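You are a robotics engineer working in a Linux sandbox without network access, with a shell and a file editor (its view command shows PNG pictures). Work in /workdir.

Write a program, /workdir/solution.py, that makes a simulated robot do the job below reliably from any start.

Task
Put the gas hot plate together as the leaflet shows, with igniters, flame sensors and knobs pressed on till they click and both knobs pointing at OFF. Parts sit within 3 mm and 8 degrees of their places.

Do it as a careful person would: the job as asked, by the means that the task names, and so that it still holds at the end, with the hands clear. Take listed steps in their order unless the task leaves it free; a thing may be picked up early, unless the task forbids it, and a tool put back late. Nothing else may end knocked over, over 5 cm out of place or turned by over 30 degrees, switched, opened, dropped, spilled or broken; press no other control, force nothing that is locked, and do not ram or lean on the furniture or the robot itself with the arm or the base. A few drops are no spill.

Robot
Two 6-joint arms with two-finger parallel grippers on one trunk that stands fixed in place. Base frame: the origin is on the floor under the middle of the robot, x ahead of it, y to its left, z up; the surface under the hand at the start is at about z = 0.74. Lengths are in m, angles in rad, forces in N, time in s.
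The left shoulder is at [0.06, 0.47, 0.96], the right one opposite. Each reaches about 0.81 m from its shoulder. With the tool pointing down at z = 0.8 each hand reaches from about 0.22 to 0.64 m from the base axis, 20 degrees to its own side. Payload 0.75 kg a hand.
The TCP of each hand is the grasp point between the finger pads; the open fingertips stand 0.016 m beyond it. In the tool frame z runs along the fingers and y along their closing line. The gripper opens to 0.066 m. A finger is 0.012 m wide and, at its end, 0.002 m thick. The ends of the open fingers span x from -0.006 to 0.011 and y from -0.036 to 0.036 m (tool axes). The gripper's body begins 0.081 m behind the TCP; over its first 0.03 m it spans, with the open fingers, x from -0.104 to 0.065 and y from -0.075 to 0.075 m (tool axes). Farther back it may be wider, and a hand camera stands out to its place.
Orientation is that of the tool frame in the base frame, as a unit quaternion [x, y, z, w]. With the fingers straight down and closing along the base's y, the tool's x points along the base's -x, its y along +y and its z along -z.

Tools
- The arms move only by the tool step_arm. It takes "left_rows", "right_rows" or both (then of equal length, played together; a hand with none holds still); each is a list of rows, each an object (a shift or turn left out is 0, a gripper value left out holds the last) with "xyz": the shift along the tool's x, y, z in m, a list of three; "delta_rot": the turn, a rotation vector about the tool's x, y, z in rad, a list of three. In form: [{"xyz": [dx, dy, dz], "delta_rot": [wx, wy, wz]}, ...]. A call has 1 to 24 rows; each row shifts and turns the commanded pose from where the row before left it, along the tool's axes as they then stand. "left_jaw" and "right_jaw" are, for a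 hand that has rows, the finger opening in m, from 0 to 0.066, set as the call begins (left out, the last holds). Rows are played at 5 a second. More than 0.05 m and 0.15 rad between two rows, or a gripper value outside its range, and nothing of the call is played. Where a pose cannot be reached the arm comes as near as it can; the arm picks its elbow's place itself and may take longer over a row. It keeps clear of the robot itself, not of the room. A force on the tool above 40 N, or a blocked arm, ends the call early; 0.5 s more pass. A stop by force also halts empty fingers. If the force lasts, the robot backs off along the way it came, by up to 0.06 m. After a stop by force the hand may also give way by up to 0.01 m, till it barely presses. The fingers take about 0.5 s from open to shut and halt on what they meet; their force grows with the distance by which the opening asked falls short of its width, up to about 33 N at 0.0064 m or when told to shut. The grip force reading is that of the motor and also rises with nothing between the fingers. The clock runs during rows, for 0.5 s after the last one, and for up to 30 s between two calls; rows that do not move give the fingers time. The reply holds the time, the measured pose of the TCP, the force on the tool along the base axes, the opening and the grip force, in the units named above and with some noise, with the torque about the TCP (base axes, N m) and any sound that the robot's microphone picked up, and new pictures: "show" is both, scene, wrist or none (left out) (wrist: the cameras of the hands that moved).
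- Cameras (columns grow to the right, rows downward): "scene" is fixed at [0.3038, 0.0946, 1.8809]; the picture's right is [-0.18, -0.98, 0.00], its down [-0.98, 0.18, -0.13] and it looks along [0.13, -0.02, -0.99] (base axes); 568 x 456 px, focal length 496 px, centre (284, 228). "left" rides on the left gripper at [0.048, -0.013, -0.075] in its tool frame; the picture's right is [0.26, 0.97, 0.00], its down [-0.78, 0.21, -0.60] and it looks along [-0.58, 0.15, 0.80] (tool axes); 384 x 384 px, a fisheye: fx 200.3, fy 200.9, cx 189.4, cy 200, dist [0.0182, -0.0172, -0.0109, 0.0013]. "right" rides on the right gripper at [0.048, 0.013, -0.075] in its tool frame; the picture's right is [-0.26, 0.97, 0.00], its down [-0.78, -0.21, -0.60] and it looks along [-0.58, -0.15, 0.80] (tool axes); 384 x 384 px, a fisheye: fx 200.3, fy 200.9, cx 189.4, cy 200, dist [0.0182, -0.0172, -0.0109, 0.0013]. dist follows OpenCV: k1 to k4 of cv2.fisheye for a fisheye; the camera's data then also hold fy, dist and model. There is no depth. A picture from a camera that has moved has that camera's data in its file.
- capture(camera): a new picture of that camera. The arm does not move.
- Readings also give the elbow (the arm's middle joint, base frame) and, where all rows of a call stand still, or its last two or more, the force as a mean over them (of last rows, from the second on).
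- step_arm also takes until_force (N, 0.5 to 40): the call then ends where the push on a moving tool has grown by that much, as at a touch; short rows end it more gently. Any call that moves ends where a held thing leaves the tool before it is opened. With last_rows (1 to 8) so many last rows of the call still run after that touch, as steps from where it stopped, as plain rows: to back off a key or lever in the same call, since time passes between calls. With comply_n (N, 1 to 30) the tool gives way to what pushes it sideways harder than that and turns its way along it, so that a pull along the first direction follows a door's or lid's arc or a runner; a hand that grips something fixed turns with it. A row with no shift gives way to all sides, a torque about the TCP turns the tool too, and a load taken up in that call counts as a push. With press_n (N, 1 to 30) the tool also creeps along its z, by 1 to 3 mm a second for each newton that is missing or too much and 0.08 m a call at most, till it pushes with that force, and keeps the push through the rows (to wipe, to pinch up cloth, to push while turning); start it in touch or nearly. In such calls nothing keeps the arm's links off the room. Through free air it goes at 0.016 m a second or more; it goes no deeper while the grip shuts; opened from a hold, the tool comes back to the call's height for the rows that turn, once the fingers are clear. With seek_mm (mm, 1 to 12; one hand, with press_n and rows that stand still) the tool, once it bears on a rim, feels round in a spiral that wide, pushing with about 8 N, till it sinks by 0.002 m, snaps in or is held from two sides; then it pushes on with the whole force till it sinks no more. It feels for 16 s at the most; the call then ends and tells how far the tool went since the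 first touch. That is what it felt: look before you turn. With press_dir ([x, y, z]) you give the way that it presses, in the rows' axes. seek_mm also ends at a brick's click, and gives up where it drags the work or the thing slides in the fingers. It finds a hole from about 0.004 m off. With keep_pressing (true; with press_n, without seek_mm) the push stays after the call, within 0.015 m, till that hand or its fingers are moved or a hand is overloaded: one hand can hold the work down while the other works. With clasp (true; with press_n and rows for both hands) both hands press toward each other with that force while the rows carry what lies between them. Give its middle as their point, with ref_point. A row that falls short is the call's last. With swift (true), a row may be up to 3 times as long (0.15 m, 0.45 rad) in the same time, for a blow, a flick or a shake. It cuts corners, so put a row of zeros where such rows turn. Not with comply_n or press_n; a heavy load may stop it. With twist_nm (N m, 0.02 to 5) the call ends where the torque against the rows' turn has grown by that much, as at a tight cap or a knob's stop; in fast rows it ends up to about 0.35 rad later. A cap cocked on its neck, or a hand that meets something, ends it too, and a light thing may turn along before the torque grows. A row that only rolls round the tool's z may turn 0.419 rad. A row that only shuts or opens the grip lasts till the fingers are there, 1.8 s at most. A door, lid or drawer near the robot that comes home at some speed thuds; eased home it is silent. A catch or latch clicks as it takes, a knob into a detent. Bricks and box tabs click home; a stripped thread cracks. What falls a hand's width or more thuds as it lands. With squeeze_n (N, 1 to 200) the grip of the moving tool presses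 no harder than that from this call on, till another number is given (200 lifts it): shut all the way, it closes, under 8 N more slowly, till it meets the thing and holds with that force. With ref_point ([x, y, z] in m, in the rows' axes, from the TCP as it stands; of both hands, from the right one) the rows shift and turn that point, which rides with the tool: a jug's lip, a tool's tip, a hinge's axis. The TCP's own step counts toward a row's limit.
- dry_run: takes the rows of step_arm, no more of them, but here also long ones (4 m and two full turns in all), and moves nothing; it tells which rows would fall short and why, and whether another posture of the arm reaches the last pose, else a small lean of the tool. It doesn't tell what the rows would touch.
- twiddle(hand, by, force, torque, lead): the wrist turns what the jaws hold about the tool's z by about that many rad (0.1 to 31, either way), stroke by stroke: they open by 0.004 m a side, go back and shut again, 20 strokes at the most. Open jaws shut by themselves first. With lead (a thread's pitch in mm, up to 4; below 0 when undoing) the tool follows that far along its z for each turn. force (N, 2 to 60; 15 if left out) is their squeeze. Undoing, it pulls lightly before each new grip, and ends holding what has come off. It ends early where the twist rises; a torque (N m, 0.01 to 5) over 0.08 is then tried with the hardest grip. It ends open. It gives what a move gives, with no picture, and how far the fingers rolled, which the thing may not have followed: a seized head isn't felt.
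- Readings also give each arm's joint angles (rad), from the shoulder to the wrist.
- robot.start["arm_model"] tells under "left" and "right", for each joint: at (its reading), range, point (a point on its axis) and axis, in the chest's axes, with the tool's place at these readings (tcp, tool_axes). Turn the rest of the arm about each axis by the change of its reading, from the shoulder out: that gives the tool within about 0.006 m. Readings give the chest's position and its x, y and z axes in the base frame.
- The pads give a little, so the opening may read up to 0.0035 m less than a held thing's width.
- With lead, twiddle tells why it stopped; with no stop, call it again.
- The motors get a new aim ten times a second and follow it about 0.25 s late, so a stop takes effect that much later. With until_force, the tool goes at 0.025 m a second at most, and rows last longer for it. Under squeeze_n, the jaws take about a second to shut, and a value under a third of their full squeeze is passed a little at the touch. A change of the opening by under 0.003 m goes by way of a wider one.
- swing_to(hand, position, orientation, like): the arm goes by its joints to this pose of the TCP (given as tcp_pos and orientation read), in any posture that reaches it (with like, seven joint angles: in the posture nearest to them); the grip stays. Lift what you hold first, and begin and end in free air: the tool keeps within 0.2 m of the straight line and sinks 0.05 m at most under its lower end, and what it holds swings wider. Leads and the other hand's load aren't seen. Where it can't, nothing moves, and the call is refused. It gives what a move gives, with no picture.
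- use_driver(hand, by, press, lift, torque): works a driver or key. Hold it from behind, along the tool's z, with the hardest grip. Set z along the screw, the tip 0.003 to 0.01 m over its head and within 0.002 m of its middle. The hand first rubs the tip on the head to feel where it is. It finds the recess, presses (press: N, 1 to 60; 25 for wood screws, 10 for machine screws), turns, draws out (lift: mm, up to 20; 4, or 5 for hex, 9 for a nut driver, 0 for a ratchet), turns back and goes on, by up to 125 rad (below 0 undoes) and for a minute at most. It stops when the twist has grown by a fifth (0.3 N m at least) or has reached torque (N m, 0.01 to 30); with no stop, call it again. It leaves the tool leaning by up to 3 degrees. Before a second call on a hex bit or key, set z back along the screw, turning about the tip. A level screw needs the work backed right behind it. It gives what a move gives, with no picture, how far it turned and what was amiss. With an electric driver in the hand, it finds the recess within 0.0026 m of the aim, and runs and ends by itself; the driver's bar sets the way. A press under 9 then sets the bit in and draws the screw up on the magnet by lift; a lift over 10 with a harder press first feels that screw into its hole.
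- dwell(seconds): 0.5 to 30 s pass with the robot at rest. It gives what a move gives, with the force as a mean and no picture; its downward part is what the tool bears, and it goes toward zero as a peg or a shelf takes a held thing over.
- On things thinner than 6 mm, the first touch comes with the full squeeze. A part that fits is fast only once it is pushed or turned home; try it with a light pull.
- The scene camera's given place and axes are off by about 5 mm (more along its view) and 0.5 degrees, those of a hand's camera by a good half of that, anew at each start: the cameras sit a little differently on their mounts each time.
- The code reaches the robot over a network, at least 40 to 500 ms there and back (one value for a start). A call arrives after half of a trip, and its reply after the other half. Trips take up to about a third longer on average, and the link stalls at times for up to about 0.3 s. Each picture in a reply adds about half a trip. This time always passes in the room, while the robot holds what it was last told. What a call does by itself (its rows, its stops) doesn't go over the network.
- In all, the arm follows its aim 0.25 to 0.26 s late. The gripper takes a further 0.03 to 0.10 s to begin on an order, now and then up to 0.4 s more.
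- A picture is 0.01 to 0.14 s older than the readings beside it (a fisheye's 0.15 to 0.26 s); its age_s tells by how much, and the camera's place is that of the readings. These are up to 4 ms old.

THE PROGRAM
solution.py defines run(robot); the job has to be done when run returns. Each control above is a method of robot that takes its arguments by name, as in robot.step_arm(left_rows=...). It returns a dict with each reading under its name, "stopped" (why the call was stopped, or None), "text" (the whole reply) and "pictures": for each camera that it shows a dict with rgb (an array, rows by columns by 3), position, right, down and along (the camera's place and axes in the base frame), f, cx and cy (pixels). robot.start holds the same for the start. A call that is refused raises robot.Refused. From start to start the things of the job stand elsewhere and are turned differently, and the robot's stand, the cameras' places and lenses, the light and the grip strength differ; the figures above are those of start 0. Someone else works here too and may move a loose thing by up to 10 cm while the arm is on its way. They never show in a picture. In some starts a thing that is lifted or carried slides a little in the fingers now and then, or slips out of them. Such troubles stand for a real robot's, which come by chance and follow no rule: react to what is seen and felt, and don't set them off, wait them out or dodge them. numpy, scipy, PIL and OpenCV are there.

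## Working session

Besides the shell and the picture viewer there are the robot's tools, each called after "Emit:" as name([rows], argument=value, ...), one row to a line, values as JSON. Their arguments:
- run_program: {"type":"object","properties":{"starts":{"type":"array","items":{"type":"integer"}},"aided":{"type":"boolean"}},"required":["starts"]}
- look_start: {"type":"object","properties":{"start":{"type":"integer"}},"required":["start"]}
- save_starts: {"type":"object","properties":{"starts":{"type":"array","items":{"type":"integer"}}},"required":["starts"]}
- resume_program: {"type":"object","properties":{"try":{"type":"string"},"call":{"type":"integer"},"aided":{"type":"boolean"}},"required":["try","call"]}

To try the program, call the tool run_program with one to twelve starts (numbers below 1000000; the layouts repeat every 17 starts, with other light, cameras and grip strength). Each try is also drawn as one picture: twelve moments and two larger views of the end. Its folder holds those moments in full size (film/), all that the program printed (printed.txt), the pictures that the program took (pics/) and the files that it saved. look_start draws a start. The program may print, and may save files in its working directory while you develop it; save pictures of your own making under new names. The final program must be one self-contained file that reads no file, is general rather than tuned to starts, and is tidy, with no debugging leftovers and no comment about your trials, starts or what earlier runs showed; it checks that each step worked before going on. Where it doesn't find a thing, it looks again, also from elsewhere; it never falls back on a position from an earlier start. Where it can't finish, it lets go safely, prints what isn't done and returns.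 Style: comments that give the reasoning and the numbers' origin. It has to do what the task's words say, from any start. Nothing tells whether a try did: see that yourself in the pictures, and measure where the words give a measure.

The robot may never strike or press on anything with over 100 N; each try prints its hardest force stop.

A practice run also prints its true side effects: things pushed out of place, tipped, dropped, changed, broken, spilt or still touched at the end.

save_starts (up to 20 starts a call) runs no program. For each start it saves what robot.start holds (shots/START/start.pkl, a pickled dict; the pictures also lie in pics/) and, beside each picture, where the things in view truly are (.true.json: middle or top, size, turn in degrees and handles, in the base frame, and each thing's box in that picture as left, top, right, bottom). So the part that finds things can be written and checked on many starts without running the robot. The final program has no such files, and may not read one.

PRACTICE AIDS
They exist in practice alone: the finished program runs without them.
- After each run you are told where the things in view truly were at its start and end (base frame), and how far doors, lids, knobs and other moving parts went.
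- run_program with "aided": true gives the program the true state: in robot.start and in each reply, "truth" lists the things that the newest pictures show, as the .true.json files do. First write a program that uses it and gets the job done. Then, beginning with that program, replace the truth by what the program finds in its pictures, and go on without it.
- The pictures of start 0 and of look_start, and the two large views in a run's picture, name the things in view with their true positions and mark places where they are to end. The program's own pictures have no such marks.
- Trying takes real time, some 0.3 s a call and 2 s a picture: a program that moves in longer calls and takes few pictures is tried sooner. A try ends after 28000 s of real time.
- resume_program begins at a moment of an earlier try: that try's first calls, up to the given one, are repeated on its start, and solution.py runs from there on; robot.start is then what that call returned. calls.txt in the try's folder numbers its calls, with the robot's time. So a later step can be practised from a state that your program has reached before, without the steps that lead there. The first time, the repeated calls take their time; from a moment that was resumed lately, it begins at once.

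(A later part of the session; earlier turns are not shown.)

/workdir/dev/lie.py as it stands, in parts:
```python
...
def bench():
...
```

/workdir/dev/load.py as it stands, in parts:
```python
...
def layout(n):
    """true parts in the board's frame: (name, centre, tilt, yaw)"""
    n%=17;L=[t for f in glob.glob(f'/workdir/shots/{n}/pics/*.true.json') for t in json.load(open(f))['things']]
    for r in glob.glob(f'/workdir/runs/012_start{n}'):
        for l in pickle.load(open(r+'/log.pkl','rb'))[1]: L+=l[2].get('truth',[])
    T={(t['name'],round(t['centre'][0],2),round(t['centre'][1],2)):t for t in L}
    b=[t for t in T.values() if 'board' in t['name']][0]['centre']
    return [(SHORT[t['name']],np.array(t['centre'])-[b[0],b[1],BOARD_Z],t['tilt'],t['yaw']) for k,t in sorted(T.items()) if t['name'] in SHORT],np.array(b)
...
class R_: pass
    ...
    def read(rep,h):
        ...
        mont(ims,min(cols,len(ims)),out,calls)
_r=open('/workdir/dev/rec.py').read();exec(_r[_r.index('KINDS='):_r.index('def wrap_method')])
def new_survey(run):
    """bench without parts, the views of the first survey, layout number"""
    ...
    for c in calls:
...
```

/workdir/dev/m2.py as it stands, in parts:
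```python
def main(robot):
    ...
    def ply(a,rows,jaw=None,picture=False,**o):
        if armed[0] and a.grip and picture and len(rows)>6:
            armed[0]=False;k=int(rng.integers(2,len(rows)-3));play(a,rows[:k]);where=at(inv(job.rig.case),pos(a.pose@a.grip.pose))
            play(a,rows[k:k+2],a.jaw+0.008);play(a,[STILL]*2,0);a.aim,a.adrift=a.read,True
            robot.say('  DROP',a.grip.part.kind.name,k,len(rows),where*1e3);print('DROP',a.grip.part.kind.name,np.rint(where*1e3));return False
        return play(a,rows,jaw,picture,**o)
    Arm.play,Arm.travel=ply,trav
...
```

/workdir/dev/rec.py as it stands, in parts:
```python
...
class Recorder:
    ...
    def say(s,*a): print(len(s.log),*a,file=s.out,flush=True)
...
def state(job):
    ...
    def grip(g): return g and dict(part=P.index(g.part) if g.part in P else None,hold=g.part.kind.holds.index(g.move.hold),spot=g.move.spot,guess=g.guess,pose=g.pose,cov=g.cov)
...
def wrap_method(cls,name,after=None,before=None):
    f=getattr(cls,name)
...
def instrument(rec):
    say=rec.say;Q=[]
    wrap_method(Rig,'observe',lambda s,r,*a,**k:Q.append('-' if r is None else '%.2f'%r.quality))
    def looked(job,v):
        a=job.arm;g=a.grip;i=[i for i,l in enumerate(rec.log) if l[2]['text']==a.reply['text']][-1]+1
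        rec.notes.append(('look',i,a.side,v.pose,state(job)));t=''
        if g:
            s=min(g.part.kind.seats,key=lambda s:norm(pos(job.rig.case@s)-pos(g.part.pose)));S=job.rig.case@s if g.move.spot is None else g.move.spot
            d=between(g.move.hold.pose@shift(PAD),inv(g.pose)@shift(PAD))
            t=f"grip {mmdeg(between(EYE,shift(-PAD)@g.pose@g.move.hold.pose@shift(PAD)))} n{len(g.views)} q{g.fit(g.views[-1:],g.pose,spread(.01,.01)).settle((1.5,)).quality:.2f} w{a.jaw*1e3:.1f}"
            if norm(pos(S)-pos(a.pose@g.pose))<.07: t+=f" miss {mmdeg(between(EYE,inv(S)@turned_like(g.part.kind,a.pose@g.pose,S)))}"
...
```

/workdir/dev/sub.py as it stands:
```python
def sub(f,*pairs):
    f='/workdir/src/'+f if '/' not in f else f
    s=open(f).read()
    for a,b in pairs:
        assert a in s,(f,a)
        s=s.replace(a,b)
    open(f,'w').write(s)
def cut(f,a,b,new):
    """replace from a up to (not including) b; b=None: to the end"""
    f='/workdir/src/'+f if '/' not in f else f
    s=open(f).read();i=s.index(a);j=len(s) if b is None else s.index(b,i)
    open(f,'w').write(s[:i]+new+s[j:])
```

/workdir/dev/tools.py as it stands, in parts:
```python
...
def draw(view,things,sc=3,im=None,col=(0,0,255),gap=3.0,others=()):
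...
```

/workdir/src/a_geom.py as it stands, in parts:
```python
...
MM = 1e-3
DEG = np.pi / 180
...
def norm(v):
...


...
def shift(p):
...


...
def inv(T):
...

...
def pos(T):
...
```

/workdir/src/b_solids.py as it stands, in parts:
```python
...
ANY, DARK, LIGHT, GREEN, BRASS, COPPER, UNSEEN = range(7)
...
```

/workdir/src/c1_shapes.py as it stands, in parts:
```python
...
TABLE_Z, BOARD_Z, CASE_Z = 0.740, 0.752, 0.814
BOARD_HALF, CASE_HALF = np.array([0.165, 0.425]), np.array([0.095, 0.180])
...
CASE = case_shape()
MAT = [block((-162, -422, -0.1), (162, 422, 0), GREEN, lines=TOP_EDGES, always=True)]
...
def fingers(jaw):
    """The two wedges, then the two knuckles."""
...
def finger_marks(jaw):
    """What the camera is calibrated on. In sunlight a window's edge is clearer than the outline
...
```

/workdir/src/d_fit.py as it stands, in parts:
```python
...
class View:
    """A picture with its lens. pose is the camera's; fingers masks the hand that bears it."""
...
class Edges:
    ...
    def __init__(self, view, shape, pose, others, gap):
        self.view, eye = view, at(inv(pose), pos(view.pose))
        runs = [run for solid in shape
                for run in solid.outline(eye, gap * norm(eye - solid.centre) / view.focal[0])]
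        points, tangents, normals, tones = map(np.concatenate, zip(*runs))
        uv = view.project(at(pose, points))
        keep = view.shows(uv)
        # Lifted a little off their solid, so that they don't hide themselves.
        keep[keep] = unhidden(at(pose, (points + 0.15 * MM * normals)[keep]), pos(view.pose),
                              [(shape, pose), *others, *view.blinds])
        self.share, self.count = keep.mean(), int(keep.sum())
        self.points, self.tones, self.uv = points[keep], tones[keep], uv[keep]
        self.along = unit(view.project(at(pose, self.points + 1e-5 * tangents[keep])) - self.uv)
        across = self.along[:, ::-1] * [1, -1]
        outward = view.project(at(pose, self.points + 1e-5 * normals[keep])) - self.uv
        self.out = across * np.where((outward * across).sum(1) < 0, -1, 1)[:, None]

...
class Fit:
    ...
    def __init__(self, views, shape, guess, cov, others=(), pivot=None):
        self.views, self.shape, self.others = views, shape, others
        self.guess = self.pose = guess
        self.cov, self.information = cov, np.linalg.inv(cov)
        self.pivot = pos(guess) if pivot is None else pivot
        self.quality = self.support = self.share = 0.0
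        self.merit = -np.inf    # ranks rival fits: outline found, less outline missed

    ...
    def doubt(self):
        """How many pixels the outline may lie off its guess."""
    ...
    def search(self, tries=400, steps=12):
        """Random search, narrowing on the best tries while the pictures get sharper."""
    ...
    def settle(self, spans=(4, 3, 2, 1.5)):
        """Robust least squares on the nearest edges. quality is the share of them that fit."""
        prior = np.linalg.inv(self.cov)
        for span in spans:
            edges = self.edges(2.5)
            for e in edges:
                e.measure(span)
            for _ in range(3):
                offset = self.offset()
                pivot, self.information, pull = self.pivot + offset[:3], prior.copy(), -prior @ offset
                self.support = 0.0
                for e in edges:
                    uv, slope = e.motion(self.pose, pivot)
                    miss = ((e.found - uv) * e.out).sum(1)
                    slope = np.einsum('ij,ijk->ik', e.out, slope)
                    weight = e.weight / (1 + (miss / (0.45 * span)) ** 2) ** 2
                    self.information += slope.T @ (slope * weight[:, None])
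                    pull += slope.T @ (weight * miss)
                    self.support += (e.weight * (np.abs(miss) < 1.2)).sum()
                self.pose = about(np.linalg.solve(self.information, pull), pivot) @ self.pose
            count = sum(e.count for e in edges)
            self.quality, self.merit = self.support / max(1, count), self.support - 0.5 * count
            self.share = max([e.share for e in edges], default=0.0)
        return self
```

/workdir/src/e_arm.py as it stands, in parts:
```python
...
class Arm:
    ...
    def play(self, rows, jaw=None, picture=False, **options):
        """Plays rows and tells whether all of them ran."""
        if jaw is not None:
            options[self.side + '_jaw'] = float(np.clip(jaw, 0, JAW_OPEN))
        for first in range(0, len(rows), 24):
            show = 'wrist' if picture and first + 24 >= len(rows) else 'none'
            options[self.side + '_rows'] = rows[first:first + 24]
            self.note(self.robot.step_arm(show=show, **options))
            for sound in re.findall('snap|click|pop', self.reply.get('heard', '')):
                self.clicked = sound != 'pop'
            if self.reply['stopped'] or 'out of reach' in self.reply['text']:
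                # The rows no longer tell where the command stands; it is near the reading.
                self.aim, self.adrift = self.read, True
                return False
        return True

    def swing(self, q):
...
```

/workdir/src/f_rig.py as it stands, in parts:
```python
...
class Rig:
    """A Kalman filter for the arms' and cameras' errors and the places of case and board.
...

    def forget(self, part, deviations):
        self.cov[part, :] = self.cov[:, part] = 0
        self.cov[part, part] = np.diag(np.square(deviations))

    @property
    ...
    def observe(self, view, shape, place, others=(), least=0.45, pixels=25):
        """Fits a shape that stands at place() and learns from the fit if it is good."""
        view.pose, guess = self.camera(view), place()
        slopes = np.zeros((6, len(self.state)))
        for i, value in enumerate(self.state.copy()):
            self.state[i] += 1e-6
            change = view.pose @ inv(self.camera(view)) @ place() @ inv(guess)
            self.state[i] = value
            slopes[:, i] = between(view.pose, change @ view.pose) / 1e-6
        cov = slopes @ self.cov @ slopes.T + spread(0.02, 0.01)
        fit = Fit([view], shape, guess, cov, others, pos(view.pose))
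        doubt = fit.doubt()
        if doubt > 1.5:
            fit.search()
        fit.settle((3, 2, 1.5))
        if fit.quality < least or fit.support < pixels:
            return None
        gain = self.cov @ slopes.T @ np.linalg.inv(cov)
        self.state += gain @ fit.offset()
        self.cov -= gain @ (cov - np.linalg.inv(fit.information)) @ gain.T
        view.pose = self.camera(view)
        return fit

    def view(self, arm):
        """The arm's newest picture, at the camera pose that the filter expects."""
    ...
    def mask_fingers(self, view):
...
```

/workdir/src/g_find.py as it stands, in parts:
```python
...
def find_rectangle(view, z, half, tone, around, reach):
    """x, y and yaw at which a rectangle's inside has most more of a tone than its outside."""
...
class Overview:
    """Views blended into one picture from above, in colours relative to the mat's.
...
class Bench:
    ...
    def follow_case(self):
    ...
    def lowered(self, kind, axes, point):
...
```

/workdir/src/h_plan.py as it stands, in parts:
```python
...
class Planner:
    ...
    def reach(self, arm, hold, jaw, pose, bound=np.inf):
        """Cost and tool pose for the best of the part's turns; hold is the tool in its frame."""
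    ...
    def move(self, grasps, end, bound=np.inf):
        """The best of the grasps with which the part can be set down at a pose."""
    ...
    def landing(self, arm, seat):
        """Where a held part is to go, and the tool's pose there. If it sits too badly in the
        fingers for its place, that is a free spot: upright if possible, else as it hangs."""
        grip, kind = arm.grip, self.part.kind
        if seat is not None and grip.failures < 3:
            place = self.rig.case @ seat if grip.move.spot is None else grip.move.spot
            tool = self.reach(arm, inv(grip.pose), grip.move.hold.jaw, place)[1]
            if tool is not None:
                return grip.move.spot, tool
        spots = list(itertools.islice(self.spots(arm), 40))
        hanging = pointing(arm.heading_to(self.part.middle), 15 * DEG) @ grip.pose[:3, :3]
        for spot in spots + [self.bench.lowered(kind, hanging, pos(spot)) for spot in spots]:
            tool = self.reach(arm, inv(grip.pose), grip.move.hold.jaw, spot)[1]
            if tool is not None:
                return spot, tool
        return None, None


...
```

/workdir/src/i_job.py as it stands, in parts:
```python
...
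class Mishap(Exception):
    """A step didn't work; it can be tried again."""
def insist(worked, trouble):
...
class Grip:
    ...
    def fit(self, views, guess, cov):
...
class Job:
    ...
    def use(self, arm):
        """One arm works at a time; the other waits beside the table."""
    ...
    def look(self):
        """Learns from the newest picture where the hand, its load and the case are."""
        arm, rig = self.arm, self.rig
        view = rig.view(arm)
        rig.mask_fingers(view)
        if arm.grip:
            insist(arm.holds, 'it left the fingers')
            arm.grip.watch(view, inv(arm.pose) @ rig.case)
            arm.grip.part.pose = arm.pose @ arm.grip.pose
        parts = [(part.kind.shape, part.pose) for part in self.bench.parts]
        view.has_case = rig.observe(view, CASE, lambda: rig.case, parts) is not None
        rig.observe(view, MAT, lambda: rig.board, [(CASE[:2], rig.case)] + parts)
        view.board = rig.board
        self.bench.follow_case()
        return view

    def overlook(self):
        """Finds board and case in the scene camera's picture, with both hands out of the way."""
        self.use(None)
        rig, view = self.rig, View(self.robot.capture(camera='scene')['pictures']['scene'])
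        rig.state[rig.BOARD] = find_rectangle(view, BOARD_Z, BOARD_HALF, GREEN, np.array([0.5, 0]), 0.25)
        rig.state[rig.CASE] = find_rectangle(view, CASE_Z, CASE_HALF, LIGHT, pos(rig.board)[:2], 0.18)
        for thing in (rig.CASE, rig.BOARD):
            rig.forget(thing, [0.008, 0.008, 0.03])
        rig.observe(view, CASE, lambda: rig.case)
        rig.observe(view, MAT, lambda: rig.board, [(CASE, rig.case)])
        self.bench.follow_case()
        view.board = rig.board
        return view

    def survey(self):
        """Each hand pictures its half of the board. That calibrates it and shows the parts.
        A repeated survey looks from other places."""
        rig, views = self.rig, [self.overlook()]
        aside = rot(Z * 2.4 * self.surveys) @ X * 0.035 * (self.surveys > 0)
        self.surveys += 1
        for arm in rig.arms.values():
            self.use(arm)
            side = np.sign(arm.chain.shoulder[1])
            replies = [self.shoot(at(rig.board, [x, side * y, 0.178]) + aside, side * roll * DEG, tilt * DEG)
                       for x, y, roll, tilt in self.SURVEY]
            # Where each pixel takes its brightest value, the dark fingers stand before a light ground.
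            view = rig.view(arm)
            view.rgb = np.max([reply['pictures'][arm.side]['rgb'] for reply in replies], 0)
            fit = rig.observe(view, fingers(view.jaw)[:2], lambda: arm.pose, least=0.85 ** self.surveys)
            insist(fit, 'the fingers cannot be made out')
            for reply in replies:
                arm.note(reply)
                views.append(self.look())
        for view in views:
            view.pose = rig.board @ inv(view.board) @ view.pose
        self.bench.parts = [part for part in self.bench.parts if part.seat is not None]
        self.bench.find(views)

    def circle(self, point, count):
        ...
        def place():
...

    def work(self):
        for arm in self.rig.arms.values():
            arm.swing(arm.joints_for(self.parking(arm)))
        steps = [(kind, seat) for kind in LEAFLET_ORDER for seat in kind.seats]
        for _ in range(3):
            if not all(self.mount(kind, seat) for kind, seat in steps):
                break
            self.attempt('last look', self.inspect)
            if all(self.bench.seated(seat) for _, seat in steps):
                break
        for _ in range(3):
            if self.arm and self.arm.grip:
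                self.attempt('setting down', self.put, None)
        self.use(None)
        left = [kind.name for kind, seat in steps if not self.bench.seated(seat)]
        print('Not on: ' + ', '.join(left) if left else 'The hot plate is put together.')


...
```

```bash
cd /workdir && python3 - <<'E'
exec(open('/workdir/dev/sub.py').read())
sub('i_job.py',("rig.observe(view, fingers(view.jaw)[:2], lambda: arm.pose, least=0.85 ** self.surveys)","rig.observe(view, finger_marks(view.jaw), lambda: arm.pose, least=0.8 ** self.surveys)"))
sub('h_plan.py',("""        for spot in spots + [self.bench.lowered(kind, hanging, pos(spot)) for spot in spots]:
            tool = self.reach(arm, inv(grip.pose), grip.move.hold.jaw, spot)[1]
""","""        spots += [self.bench.lowered(kind, hanging, pos(spot)) for spot in spots]
        # A part that has slid up past the fingertips can only be let go a little above the floor.
        for spot in [shift(Z * gap * MM) @ spot for gap in (0, 5, 12) for spot in spots]:
            tool = self.reach(arm, inv(grip.pose), grip.move.hold.jaw, spot)[1]
"""))
E
sed -n '29,$p' runs/025_start76/trace.txt | sed 's/found.* \(.gniter\[[^]]*\][0-9]*\) .*\(.gniter\[[^]]*\][0-9]*\).*/found \1 \2/; s/found.*\(gniter\[[^]]*\][0-9]*\).*/found \1/' | grep -vE "travel .* True|look@[0-9]+ [-0-9.]+ [-0-9.]+ $" | cut -c1-200 | head -90
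```

```text
16 found gniter[-125 -285    5]90
16 route igniter right tilt 60 11.0  q [0.6 0.7 1.7 0.2 1.3 0.4]
17   spot igniter q0.47 m-4 lean 90 [ 5.8 -9.2 -0.2 -0.  -0.  90.4]
17   MISHAP it is not where it was
18 CIRCLE [ 0.3 -0.2  0.8] 4
22 found p ring[-90 285  14]6 p ring[ -89 -279    5]1 grate[ 96 320  29]1 knob[ -47 -400   14]0 knob[-139  390   10]0 sensor[-17 382  14]0 sensor[  50 -413   14]0
22 SURVEY
22 OVERLOOK
37 found gniter[146 373  14]0
37 route igniter left tilt 0 3.0  q [-0.1  0.9  1.1 -0.   1.1 -0.9]
39   spot igniter q0.92 m2 lean 0 [-3.1  2.6 -0.2 -0.   0.1  0. ]
43   ease 4 True [-0.2  0.5 -0.5]
47   ease 4 True [1.2 0.2 1.1]
49   look@49 - 0.87 grip [ 0.6 -0.3  1.  -0.8 -0.2 -0.2] n1 q0.32 w5.9
50   ! stopped in row 12 (left hand): the held thing left the tool; the commanded pose is now the measured one
50   travel left False [110.2  44.4   7.7]
50   MISHAP the way was cut short
51 CIRCLE [0.4 0.2 0.9] 4
57 found p ring[ -90 -281   11]2 grate[  79 -286   30]0 p ring[-90 282   6]1 grate[ 96 320  29]1 l head[-107 -161   26]42 knob[ -46 -401   13]0 knob[-139  389   12]0 ll cap[-124 -117   72]1 ge cap[-18
57 SURVEY
57 OVERLOOK
72 found gniter[-194  208   -7]90
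72 route igniter None None inf  
72   MISHAP no hold reaches it
73 CIRCLE [0.3 0.3 0.7] 4
77 found gniter[-168  117   67]90
77 SURVEY
77 OVERLOOK
93 found gniter[-180  315    1]0
93 route igniter None None inf  
93   MISHAP no hold reaches it
94 CIRCLE [0.3 0.4 0.8] 4
98 found p ring[ -89 -281   12]3 grate[  79 -286   30]0 l head[-109 -158   25]38 p ring[-121  297    6]1 knob[ -45 -401   12]0 knob[-142  394   12]0 ge cap[-196 -117   85]37 sensor[-16 381  14]0 senso
98 SURVEY
98 OVERLOOK
114 found gniter[-30 173  14]0
114 route igniter left tilt -40 6.0  q [-0.4  1.   1.  -0.3  1.8 -0.4]
116   spot igniter q0.25 m-8 lean 0 [ 3.4  6.8  0.2  0.   0.  -0. ]
116   MISHAP it is not where it was
117 CIRCLE [0.4 0.2 0.8] 4
121 found p ring[ -90 -282   11]2 p ring[-121  296   10]1 grate[  80 -286   29]0 l head[-112 -162   14]35 knob[ -46 -401   13]0 knob[-139  389   12]0 sensor[-17 381  13]0 sensor[  51 -413   14]0
121 SURVEY
121 OVERLOOK
136 found gniter[-180  312    2]0
136 route igniter None None inf  
136   MISHAP no hold reaches it
137 CIRCLE [0.3 0.4 0.8] 4
141 found p ring[ -92 -281    9]6 l head[-109 -163   14]34 grate[  80 -286   30]0 p ring[-121  296    6]2 knob[ -45 -401   12]0 knob[-144  399   20]19 ge cap[-198 -139   77]34 ll cap[-183  216    2]31
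141 SURVEY
141 OVERLOOK
157 found gniter[-28 -91  14]0
157 route igniter None None inf  
157   MISHAP no hold reaches it
158 CIRCLE [ 0.4 -0.   0.8] 4
162 found gniter[ -40 -155    4]90
162 SURVEY
162 OVERLOOK
177 found gniter[-185  257   -7]90
177 route igniter None None inf  
177   MISHAP no hold reaches it
178 CIRCLE [0.3 0.3 0.7] 4
182 found grate[  79 -286   29]0 p ring[-121  297    8]0 p ring[ -89 -281    4]1 l head[-110 -161   11]0 knob[ -45 -401   13]0 knob[-139  390   11]0 ll cap[-179  236   17]52 ge cap[-180 -202    1]52 s
182 SURVEY
182 OVERLOOK
198 found gniter[-152  434   -6]90
198 route igniter None None inf  
198   MISHAP no hold reaches it
199 CIRCLE [0.3 0.5 0.7] 4
203 found l head[-112 -161   16]28 p ring[ -91 -281   13]3 grate[  80 -286   30]0 p ring[-121  297    7]1 knob[ -45 -401   12]0 knob[-143  400   20]25 ge cap[-195 -125   81]34 sensor[  50 -413   15]0 
203 SURVEY
203 OVERLOOK
219 found p ring[ -90 -281   12]1 p ring[-120  297    9]1 l head[-111 -163   11]36 grate[  80 -286   28]0 knob[ -45 -401   13]0 knob[-139  389   12]0 ll cap[-126 -122   73]1 ge cap[-180 -219    2]52 s
219 SURVEY
219 OVERLOOK
234 found gniter[-179  -53    1]0
234 route igniter left tilt 90 18.7 [45. 95. 62.] q [-1.   0.5  2.  -0.   0.7  2.2]
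237   spot igniter q0.57 m-0 lean 90 [-0.2 -2.6 -1.2  0.   0.2  1.1]
239   ease 2 True [ 0.3  0.7 -0.6]
243   ease 4 True [ 0.8 -1.7  1.3]
245   look@245 - - grip [ 0.5 -0.  -3.   0.   1.2  0.1] n1 q0.79 w8.6
247   ! stopped in row 24 (left hand): the force on the tool passed its limit at 50 N (the readings are from after the
247   travel left False [-1.8  0.9 27.9]
247   MISHAP the way was cut short
251   ! stopped in row 7 (left hand): the force on the tool passed its limit at 48 N (the readings are from after the 
251   travel left False [-3.   0.6 27.1]
251   MISHAP the way was cut short
255   ! stopped in row 7 (left hand): the force on the tool passed its limit at 42 N (the readings are from after the 
255   travel left False [-2.2 -0.3 29.1]
255   MISHAP the way was cut short
259   ! stopped in row 7 (left hand): the force on the tool passed its limit at 47 N (the readings are from after the 
```

```bash
cd /workdir && export OMP_NUM_THREADS=1 OPENBLAS_NUM_THREADS=1; sed -n 1,29p runs/025_start76/trace.txt | grep -E "look|found" | sed 's/^[0-9]* *//' | tr '\n' ';'; cat > /tmp/t.py <<'E'
exec(open('/workdir/dev/load.py').read())
job,views,n=new_survey('025_start76')
print([(k,np.rint(c*1e3).astype(int).tolist(),round(t)) for k,c,t,y in layout(76)[0] if 'ign' in k or 'cap' in k or 'head' in k])
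b=job.bench;ov=Overview(b,views,-4*MM)
im=np.clip(ov.image*70+110,0,255).astype(np.uint8)[::-1,::-1,::-1]
top=cv2.resize(im,None,fx=2.2,fy=2.2)
bot=np.hstack([cv2.resize(views[i].rgb[::-1,::-1,::-1],(403,403)) for i in (2,3,8)])
cv2.imwrite('/tmp/p.png',np.vstack([top[:,:1209],bot]))
E
python3 /tmp/t.py
```

```text
look@4 - - ;look@5 - - ;look@6 - 0.52 ;look@7 - 0.69 ;look@8 - 0.82 ;look@9 - 0.55 ;look@11 - - ;look@12 - - ;look@13 - - ;look@14 - 0.50 ;look@15 - 0.92 ;look@16 - 0.57 ;found p ring[-90 285  14]6 p ring[ -89 -279    5]1 grate[ 95 320  29]1 knob[ -46 -401   14]0 knob[-139  390   10]0 sensor[-18 382  14]0 sensor[  50 -413   14]0 gniter[-125 -285    5]90;[('large cap', [-110, -78, 7], 0), ('large head', [-142, 144, 12], 0), ('small cap', [-174, 9, 3], 38), ('small head', [-110, -160, 12], 0), ('igniter', [-178, -55, 2], 0), ('igniter', [-180, 84, -7], 90)]
```

View /tmp/p.png

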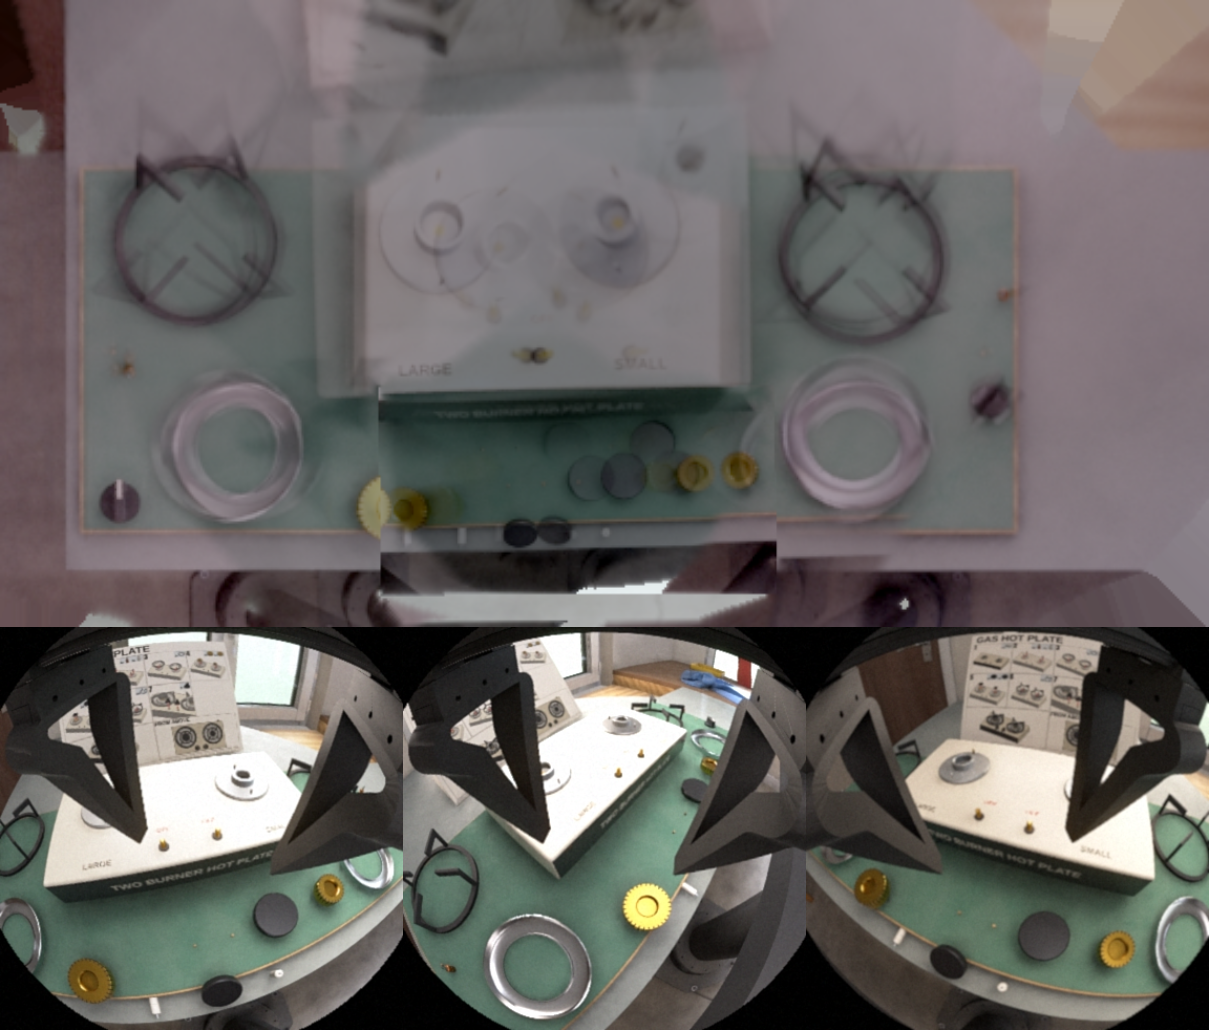

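```bash
cd /workdir && export OMP_NUM_THREADS=1 OPENBLAS_NUM_THREADS=1; cat > /tmp/t.py <<'E'
exec(open('/workdir/dev/load.py').read())
job,views,n=new_survey('025_start76');v=views[0];print(job.rig.state[58:])
im=draw(v,[(CASE,job.rig.case),(MAT,job.rig.board)],1.6);cv2.imwrite('/tmp/p.png',im)
E
python3 /tmp/t.py
```

```text
[ 0.32  0.03  0.    0.45  0.06 -0.  ]
```

View /tmp/p.png

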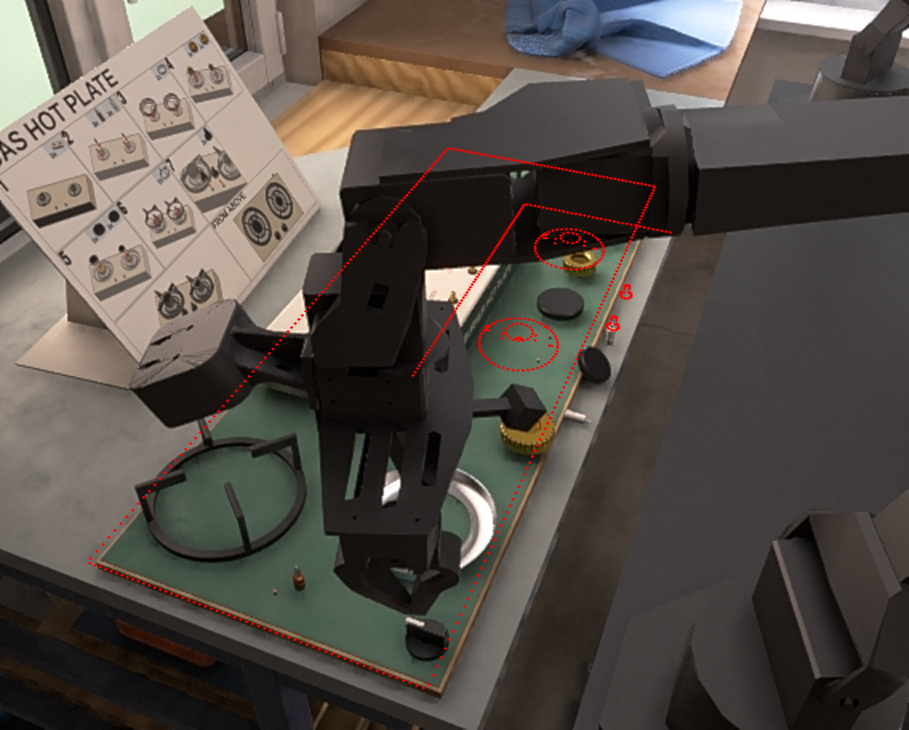

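Emit:
save_starts(starts=[1000,1001,1002,1003,1004,1005,1006,1007,1008,1009,1010,1011,1012,1013,1014,1015,1016,1017,1018,1019])

```text
shots/1000: start.pkl, pics/000_scene.true.json, pics/000_right.true.json, pics/000_left.true.json
shots/1001: start.pkl, pics/000_scene.true.json, pics/000_right.true.json, pics/000_left.true.json
shots/1002: start.pkl, pics/000_scene.true.json, pics/000_right.true.json, pics/000_left.true.json
shots/1003: start.pkl, pics/000_scene.true.json, pics/000_right.true.json, pics/000_left.true.json
shots/1004: start.pkl, pics/000_scene.true.json, pics/000_right.true.json, pics/000_left.true.json
shots/1005: start.pkl, pics/000_scene.true.json, pics/000_right.true.json, pics/000_left.true.json
shots/1006: start.pkl, pics/000_scene.true.json, pics/000_right.true.json, pics/000_left.true.json
shots/1007: start.pkl, pics/000_scene.true.json, pics/000_right.true.json, pics/000_left.true.json
shots/1008: start.pkl, pics/000_scene.true.json, pics/000_right.true.json, pics/000_left.true.json
shots/1009: start.pkl, pics/000_scene.true.json, pics/000_right.true.json, pics/000_left.true.json
shots/1010: start.pkl, pics/000_scene.true.json, pics/000_right.true.json, pics/000_left.true.json
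shots/1011: start.pkl, pics/000_scene.true.json, pics/000_right.true.json, pics/000_left.true.json
shots/1012: start.pkl, pics/000_scene.true.json, pics/000_right.true.json, pics/000_left.true.json
shots/1013: start.pkl, pics/000_scene.true.json, pics/000_right.true.json, pics/000_left.true.json
shots/1014: start.pkl, pics/000_scene.true.json, pics/000_right.true.json, pics/000_left.true.json
shots/1015: start.pkl, pics/000_scene.true.json, pics/000_right.true.json, pics/000_left.true.json
shots/1016: start.pkl, pics/000_scene.true.json, pics/000_right.true.json, pics/000_left.true.json
shots/1017: start.pkl, pics/000_scene.true.json, pics/000_right.true.json, pics/000_left.true.json
shots/1018: start.pkl, pics/000_scene.true.json, pics/000_right.true.json, pics/000_left.true.json
shots/1019: start.pkl, pics/000_scene.true.json, pics/000_right.true.json, pics/000_left.true.json
```

```bash
cd /workdir && export OMP_NUM_THREADS=1 OPENBLAS_NUM_THREADS=1; cat > /tmp/t.py <<'E'
exec(open('/workdir/dev/load.py').read())
C={}
for f in glob.glob('/workdir/shots/*/start.pkl'):
    s=pickle.load(open(f,'rb'));p=s['pictures']['scene'];C[int(f.split('/')[-2])]=(p['position'],p['f'],p['rgb'].shape[:2],s['left_tcp_pos'],s['right_tcp_pos'],s['chest position'],p.get('model'))
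for d in glob.glob('/workdir/runs/02*'):
    n=int(d.split('start')[1]);fs=glob.glob(d+'/pics/*scene.json')
    if fs and n not in C: p=json.load(open(fs[0]));C[n]=(p['position'],p['f'],None,None,None,None,p.get('model'))
for n in sorted(C,key=lambda n:(n%17,n)):
    c=C[n];print(n%17,n,np.round(c[0],2).tolist(),round(c[1]),end=' | ' )
print({(c[2],c[6]) for c in C.values()})
A=np.array([[*c[3],*c[4],*c[5]] for c in C.values() if c[3]]);print(A.min(0),A.max(0))
E
python3 /tmp/t.py
```

```text
0 0 [0.3, 0.09, 1.88] 496 | 0 34 [0.1, -0.15, 2.19] 626 | 0 51 [0.29, -0.14, 1.87] 446 | 0 68 [0.19, 0.12, 1.85] 502 | 0 1003 [0.16, -0.16, 2.2] 626 | 1 1 [0.14, 0.31, 2.14] 602 | 1 69 [0.29, -0.29, 1.84] 429 | 1 1004 [0.17, 0.13, 2.19] 626 | 2 2 [0.01, -0.05, 1.84] 543 | 2 53 [-0.13, 0.05, 2.16] 626 | 2 1005 [-0.05, -0.48, 1.69] 470 | 3 3 [0.05, 0.08, 2.26] 626 | 3 37 [0.23, 0.07, 1.94] 511 | 3 1006 [0.32, -0.73, 1.63] 480 | 4 4 [0.07, 0.22, 2.24] 626 | 4 21 [0.24, 0.02, 1.93] 519 | 4 55 [0.25, -0.04, 1.93] 508 | 4 1007 [0.2, -0.11, 1.91] 535 | 5 5 [0.18, 0.34, 2.2] 589 | 5 39 [0.05, 0.39, 2.16] 626 | 5 56 [0.15, 0.07, 1.87] 502 | 5 1008 [0.09, -0.03, 1.85] 478 | 6 6 [0.15, 0.02, 1.83] 541 | 6 57 [0.03, -0.17, 2.14] 626 | 6 74 [0.2, 0.08, 1.85] 524 | 6 1009 [0.02, -0.09, 2.15] 626 | 7 7 [-0.32, 0.79, 1.72] 626 | 7 41 [0.21, -0.07, 1.88] 505 | 7 75 [0.03, 0.12, 2.19] 626 | 7 1010 [0.11, -0.03, 2.22] 626 | 8 8 [-0.21, -0.76, 1.7] 626 | 8 42 [-0.08, 0.0, 2.11] 626 | 8 76 [0.14, 0.8, 1.39] 552 | 8 1011 [-0.04, -0.14, 2.11] 626 | 9 9 [0.34, -0.14, 1.9] 522 | 9 60 [-0.01, -0.19, 2.17] 626 | 9 1012 [0.29, -0.16, 1.89] 525 | 10 10 [0.28, -0.37, 1.88] 423 | 10 44 [0.13, -0.09, 1.9] 485 | 10 78 [0.28, 0.23, 1.92] 468 | 10 1013 [0.08, 0.37, 2.21] 626 | 11 11 [0.11, -0.32, 2.21] 626 | 11 28 [0.21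, 0.03, 1.9] 537 | 11 45 [0.24, -0.09, 1.91] 492 | 11 1014 [0.2, -0.1, 1.9] 493 | 12 12 [0.19, 0.14, 1.86] 445 | 12 29 [0.27, -0.21, 1.84] 436 | 12 46 [0.16, 0.06, 1.86] 539 | 12 63 [0.07, 0.27, 2.17] 615 | 12 1015 [-0.08, -0.08, 2.14] 626 | 13 13 [-0.07, 0.78, 1.82] 626 | 13 64 [0.28, 0.26, 1.84] 484 | 13 81 [0.37, -0.34, 1.83] 436 | 13 1016 [0.34, -0.16, 1.88] 496 | 14 14 [0.24, 0.13, 1.9] 468 | 14 31 [0.11, 0.22, 2.22] 626 | 14 1000 [0.03, 0.37, 2.16] 626 | 14 1017 [0.06, 0.2, 2.21] 626 | 15 15 [0.15, -0.06, 1.88] 508 | 15 32 [0.16, -0.09, 1.88] 499 | 15 1001 [0.08, -0.08, 2.23] 626 | 15 1018 [0.24, -0.02, 1.91] 512 | 16 16 [0.14, -0.12, 1.82] 434 | 16 84 [0.08, 0.82, 1.83] 626 | 16 1002 [0.1, 0.11, 2.17] 626 | 16 1019 [-0.03, -0.18, 2.13] 626 | {((456, 568), None), (None, None)}
[ 0.29  0.16  0.99  0.28 -0.13  0.99 -0.   -0.    0.96] [0.43 0.41 1.12 0.35 0.   1.07 0.   0.   0.96]
```

```bash
cd /workdir && export OMP_NUM_THREADS=1 OPENBLAS_NUM_THREADS=1; cat > dev/locate.py <<'E'
exec(open('/workdir/dev/load.py').read())
import sys
def locate(rig,view,dev):
    rig.state[rig.BOARD] = find_rectangle(view, BOARD_Z, BOARD_HALF, GREEN, np.array([0.5, 0]), 0.25)
    rig.state[rig.CASE] = find_rectangle(view, CASE_Z, CASE_HALF, LIGHT, pos(rig.board)[:2], 0.18)
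    raw=rig.state[58:].copy()
    for thing in (rig.CASE, rig.BOARD): rig.forget(thing, dev)
    a=rig.observe(view, CASE, lambda: rig.case);b=rig.observe(view, MAT, lambda: rig.board, [(CASE, rig.case)])
    return raw,a,b
if __name__=='__main__':
  for f in sorted(glob.glob('/workdir/shots/*/start.pkl'),key=lambda f:int(f.split('/')[-2])):
    n=int(f.split('/')[-2]);r=R_();r.start=pickle.load(open(f,'rb'));b=layout(n)[1];true=np.r_[b[0]+.055,b[1],0,b[0],b[1],0];s=''
    for cam in ('scene','left','right'):
        rig=Rig(r)
        if cam=='scene': v=View(r.start['pictures'][cam]);dev=[.008,.008,.03]
        else: v=rig.view(rig.arms[cam]);rig.mask_fingers(v);dev=[.025,.025,.06]
        raw,a,c=locate(rig,v,dev);e=(raw-true)*[1e3,1e3,57,1e3,1e3,57]
        s+=f" {cam[0]} {norm(e[:2]):3.0f} {e[2]:2.0f} {norm(e[3:5]):3.0f} {e[5]:2.0f} q {a.quality if a else 0:.2f} {c.quality if c else 0:.2f} |"
    print(n,s,flush=True)
E
timeout 570 python3 dev/locate.py
```

```text
0  s   6  0   7  0 q 0.92 0.72 | l  41  6  28  0 q 0.59 0.73 | r  16  2  31  2 q 0.72 0.75 |
1  s   3  0   4  2 q 0.85 0.71 | l 177  0  16 -2 q 0.00 0.73 | r   8  0  11  0 q 0.76 0.66 |
2  s  13 -2  10  0 q 0.51 0.64 | l 136 16  39  0 q 0.00 0.63 | r  14  2  22  2 q 0.86 0.82 |
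3  s   7  0  10  0 q 0.82 0.58 | l 209 16  10  0 q 0.00 0.86 | r   7  0  17 -2 q 0.88 0.81 |
4  s  17  0  15  2 q 0.83 0.63 | l  16  0  78  0 q 0.85 0.78 | r  21  2  24  2 q 0.88 0.78 |
5  s  12  0  16  0 q 0.82 0.61 | l  11 -4   0 -2 q 0.83 0.64 | r  23  4  90  2 q 0.84 0.00 |
6  s  11  0   0  0 q 0.82 0.63 | l  13  0  25  0 q 0.00 0.80 | r  21  0  16 -2 q 0.90 0.79 |
7  s  12  0  14  0 q 0.61 0.80 | l 139 -8  23  0 q 0.00 0.86 | r  22  0  39  0 q 0.95 0.75 |
8  s   8  0  13  0 q 0.00 0.74 | l   4 -2  11  2 q 0.78 0.74 | r   7  0  11  0 q 0.84 0.69 |
9  s   5  0   4 -2 q 0.87 0.67 | l 147 -2  38 -2 q 0.00 0.58 | r  24  0  65  2 q 0.85 0.86 |
10  s   8  0  10  0 q 0.83 0.72 | l 142  2  50  4 q 0.00 0.66 | r  10  0  15 -2 q 0.84 0.73 |
11  s  14  0  16  0 q 0.78 0.75 | l 147 16  22  4 q 0.00 0.76 | r   6  4 144  2 q 0.87 0.00 |
12  s  10  0   2  0 q 0.87 0.60 | l 115 28  33  4 q 0.00 0.65 | r  25  0  10  0 q 0.86 0.71 |
13  s   5  0   6  0 q 0.80 0.54 | l  26 -2  31 -2 q 0.75 0.77 | r  15  0 110  2 q 0.77 0.50 |
14  s   5  0   6  0 q 0.80 0.61 | l 106 -10  22  2 q 0.00 0.78 | r  42 -8  76  0 q 0.88 0.52 |
15  s   8  0  10  0 q 0.74 0.61 | l  42  0  12  2 q 0.85 0.68 | r  23  0  44 -2 q 0.86 0.71 |
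16  s   6  0  14  0 q 0.80 0.71 | l 207 14   9 -2 q 0.00 0.73 | r  39 -6  46 -2 q 0.66 0.73 |
1000  s  10  0  23  0 q 0.79 0.77 | l   2  4  22  2 q 0.95 0.82 | r  50  0  71 -2 q 0.84 0.86 |
1001  s  14  0  19  0 q 0.73 0.71 | l 166 -2  12  0 q 0.00 0.72 | r  19  0  37 -2 q 0.80 0.65 |
1002  s  16  0  20  0 q 0.82 0.73 | l  17 -4   8 -4 q 0.87 0.77 | r  38  0  66  0 q 0.91 0.76 |
1003  s  21  0  25  0 q 0.85 0.64 | l 143  4  28  0 q 0.00 0.73 | r  11  2  36  2 q 0.68 0.79 |
1004  s  11  0  14  0 q 0.88 0.72 | l  16 -4  20 -2 q 0.60 0.81 | r  11  0  41  0 q 0.86 0.67 |
1005  s   4  0   4  0 q 0.00 0.73 | l 110 18  37  0 q 0.00 0.72 | r  16  2  26  0 q 0.88 0.84 |
1006  s   6  0  17  0 q 0.81 0.74 | l   2 -2  10  0 q 0.88 0.79 | r  10  0  15 -2 q 0.86 0.75 |
1007  s   2  0  10  0 q 0.76 0.71 | l  34  0  10  2 q 0.81 0.81 | r  16  2 111  2 q 0.92 0.52 |
1008  s   8  0  13  0 q 0.65 0.70 | l  48 -2  12 -2 q 0.84 0.72 | r  26  0  76  2 q 0.87 0.00 |
1009  s  15  0  17  0 q 0.76 0.74 | l 209  2  18  0 q 0.00 0.83 | r  21  0  14  0 q 0.83 0.80 |
1010  s  12  0  15  0 q 0.86 0.69 | l 192 16  23  2 q 0.00 0.78 | r  26  0  42  0 q 0.89 0.74 |
1011  s  11  0  11  0 q 0.58 0.61 | l   9  2   7  2 q 0.97 0.78 | r   7  0 145  0 q 0.85 0.00 |
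1012  s  12  0  20  0 q 0.78 0.63 | l 189 -4  18 -2 q 0.00 0.66 | r 149 10  80  2 q 0.00 0.72 |
1013  s   5  0   8  0 q 0.78 0.75 | l  40  2  50  4 q 0.78 0.85 | r   2  0   7  0 q 0.89 0.86 |
1014  s   9  0   2 -2 q 0.76 0.66 | l  32  0  14  2 q 0.87 0.81 | r  11  4  34  2 q 0.88 0.72 |
1015  s   9  0   4  0 q 0.66 0.59 | l  11  4  28  2 q 0.78 0.68 | r  29  0  15 -2 q 0.83 0.67 |
1016  s   7  0  12  0 q 0.90 0.72 | l 215 -4  30 -2 q 0.00 0.66 | r   7  0 114  2 q 0.74 0.62 |
1017  s  15  0  19  0 q 0.86 0.62 | l  41 16  22  2 q 0.00 0.83 | r  62  0  78 -2 q 0.72 0.87 |
1018  s  10  0  19  0 q 0.80 0.53 | l  13  0   6  2 q 0.86 0.66 | r  25  0  42 -2 q 0.82 0.71 |
1019  s  12  0  17  0 q 0.81 0.69 | l 165 18   6 -2 q 0.00 0.73 | r  42 -6  27 -2 q 0.61 0.69 |
```

```bash
cd /workdir && python3 - <<'E'
import glob,re,collections,numpy as np
W=collections.defaultdict(list)
for f in glob.glob('runs/02[1-5]*/trace.txt'):
    k=None;first=False
    for l in open(f):
        m=re.match(r'\d+ route (.*?) (left|right)',l)
        if m: k=m[1];first=True
        m=re.search(r' w([\d.]+)',l)
        if m and first and 'grip' in l: W[k].append(float(m[1]));first=False
for k,w in W.items(): print(k,len(w),np.sort(w)[:4],np.median(w),np.sort(w)[-3:], sorted(set(w)) if k=='knob' else '')
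exec(open('/workdir/dev/sub.py').read())
sub('d_fit.py',("""            self.quality, self.merit = self.support / max(1, count), self.support - 0.5 * count
            self.share = max([e.share for e in edges], default=0.0)
""","""            # Fewer than 20 points fit anywhere.
            self.quality, self.merit = self.support / max(20, count), self.support - 0.5 * count
"""),("self.quality = self.support = self.share = 0.0","self.quality = self.support = 0.0"),("self.share, self.count = keep.mean(), int(keep.sum())","self.count = int(keep.sum())"))
sub('f_rig.py',("""    def forget(self, part, deviations):
        self.cov[part, :] = self.cov[:, part] = 0
        self.cov[part, part] = np.diag(np.square(deviations))
""","""    def reset(self, thing, place):
        \"\"\"Starts afresh from a rough place: twice the pitch of the search that gave it.\"\"\"
        self.state[thing] = place
        self.cov[thing, :] = self.cov[:, thing] = 0
        self.cov[thing, thing] = np.diag([8 * MM, 8 * MM, 2 * DEG]) ** 2
"""))
cut('i_job.py',"    def overlook(self):","    def survey(self):",'''    def locate(self, view):
        """Seeks board and case anywhere in a picture. Tells whether their outlines bear it out."""
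        rig = self.rig
        if view.hand is None:    # a hand's camera shows too little of the board
            rig.reset(rig.BOARD, find_rectangle(view, BOARD_Z, BOARD_HALF, GREEN, np.array([0.5, 0]), 0.25))
        rig.reset(rig.CASE, find_rectangle(view, CASE_Z, CASE_HALF, LIGHT, pos(rig.board)[:2], 0.18))
        self.bench.follow_case()
        return all(self.align(view))

    def overlook(self):
        """The scene camera's view with both hands parked; none where an arm then hides the case."""
        self.use(None)
        rig, view = self.rig, View(self.robot.capture(camera='scene')['pictures']['scene'])
        before = rig.state.copy(), rig.cov.copy()
        if self.locate(view):
            return [view]
        rig.state[:], rig.cov[:] = before
        self.bench.follow_case()
        return []

''')
sub('i_job.py',("""        parts = [(part.kind.shape, part.pose) for part in self.bench.parts]
        view.has_case = rig.observe(view, CASE, lambda: rig.case, parts) is not None
        rig.observe(view, MAT, lambda: rig.board, [(CASE[:2], rig.case)] + parts)
        view.board = rig.board
        self.bench.follow_case()
        return view
""","""        view.has_case = self.align(view)[0]
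        return view

    def align(self, view):
        \"\"\"Fits the case and the mat to a view, and tells which of them fit.\"\"\"
        rig, parts = self.rig, [(part.kind.shape, part.pose) for part in self.bench.parts]
        case = rig.observe(view, CASE, lambda: rig.case, parts)
        mat = rig.observe(view, MAT, lambda: rig.board, [(CASE[:2], rig.case)] + parts)
        view.board = rig.board
        self.bench.follow_case()
        return case, mat
"""),("rig, views = self.rig, [self.overlook()]","rig, views = self.rig, self.overlook()"),
("""                views.append(self.look())
        for view in views:
""","""                views.append(self.look())
            if not any(view.has_case for view in views[-len(replies):]):
                self.locate(views[1 - len(replies)])    # taken from in front of the board's middle
                raise Mishap('the case is not where it was')
        for view in views:
"""),
("""    def work(self):
""","""    def work(self):
        self.locate(View(self.robot.start['pictures']['scene']))
"""))
sub('f_rig.py',('''        """Fits a shape that stands at place() and learns from the fit if it is good."""''','''        """Fits a shape that stands at place(). Tells whether the fit is good, and then learns from it."""'''),("            return None\n","            return False\n"),("        return fit\n","        return True\n"),
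("""        doubt = fit.doubt()
        if doubt > 1.5:""","""        if fit.doubt() > 1.5:"""))
sub('i_job.py',("""            fit = rig.observe(view, finger_marks(view.jaw), lambda: arm.pose, least=0.8 ** self.surveys)
            insist(fit, 'the fingers cannot be made out')""","""            seen = rig.observe(view, finger_marks(view.jaw), lambda: arm.pose, least=0.8 ** self.surveys)
            insist(seen, 'the fingers cannot be made out')"""))
sub('/workdir/dev/rec.py',("""    wrap_method(Rig,'observe',lambda s,r,*a,**k:Q.append('-' if r is None else '%.2f'%r.quality))""","""    wrap_method(Rig,'observe',lambda s,r,*a,**k:Q.append('%.2f'%F[-1].quality if r else '-'))
    wrap_method(Job,'locate',lambda j,r,v:say('locate',r,*Q[-2:],j.rig.state[58:]*1e3))"""))
E
grep -n "\.share" src/*
```

```text
igniter 71 [5.9 6.1 7.3 8. ] 8.3 [8.7 8.7 8.8] 
flame sensor 64 [5.8 8.4 8.4 8.4] 8.6 [8.8 8.8 8.9] 
drip ring 62 [1.8 1.8 1.8 1.8] 2.0 [3.4 3.5 3.6] 
large head 29 [52.4 52.7 52.9 52.9] 53.2 [53.4 53.6 53.6] 
small head 30 [40.6 40.6 40.6 40.6] 41.150000000000006 [41.3 41.4 41.5] 
large cap 30 [54.3 54.3 54.4 54.4] 54.8 [55.1 55.2 55.2] 
small cap 31 [41.2 41.4 42.2 42.4] 42.7 [42.9 43.  43.1] 
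grate 52 [5.5 5.5 5.5 5.5] 5.7 [5.8 5.8 5.8] 
knob 54 [10.5 10.6 10.6 10.6] 10.9 [33.3 33.4 33.4] [10.5, 10.6, 10.7, 10.8, 10.9, 11.0, 11.1, 33.2, 33.3, 33.4]
```

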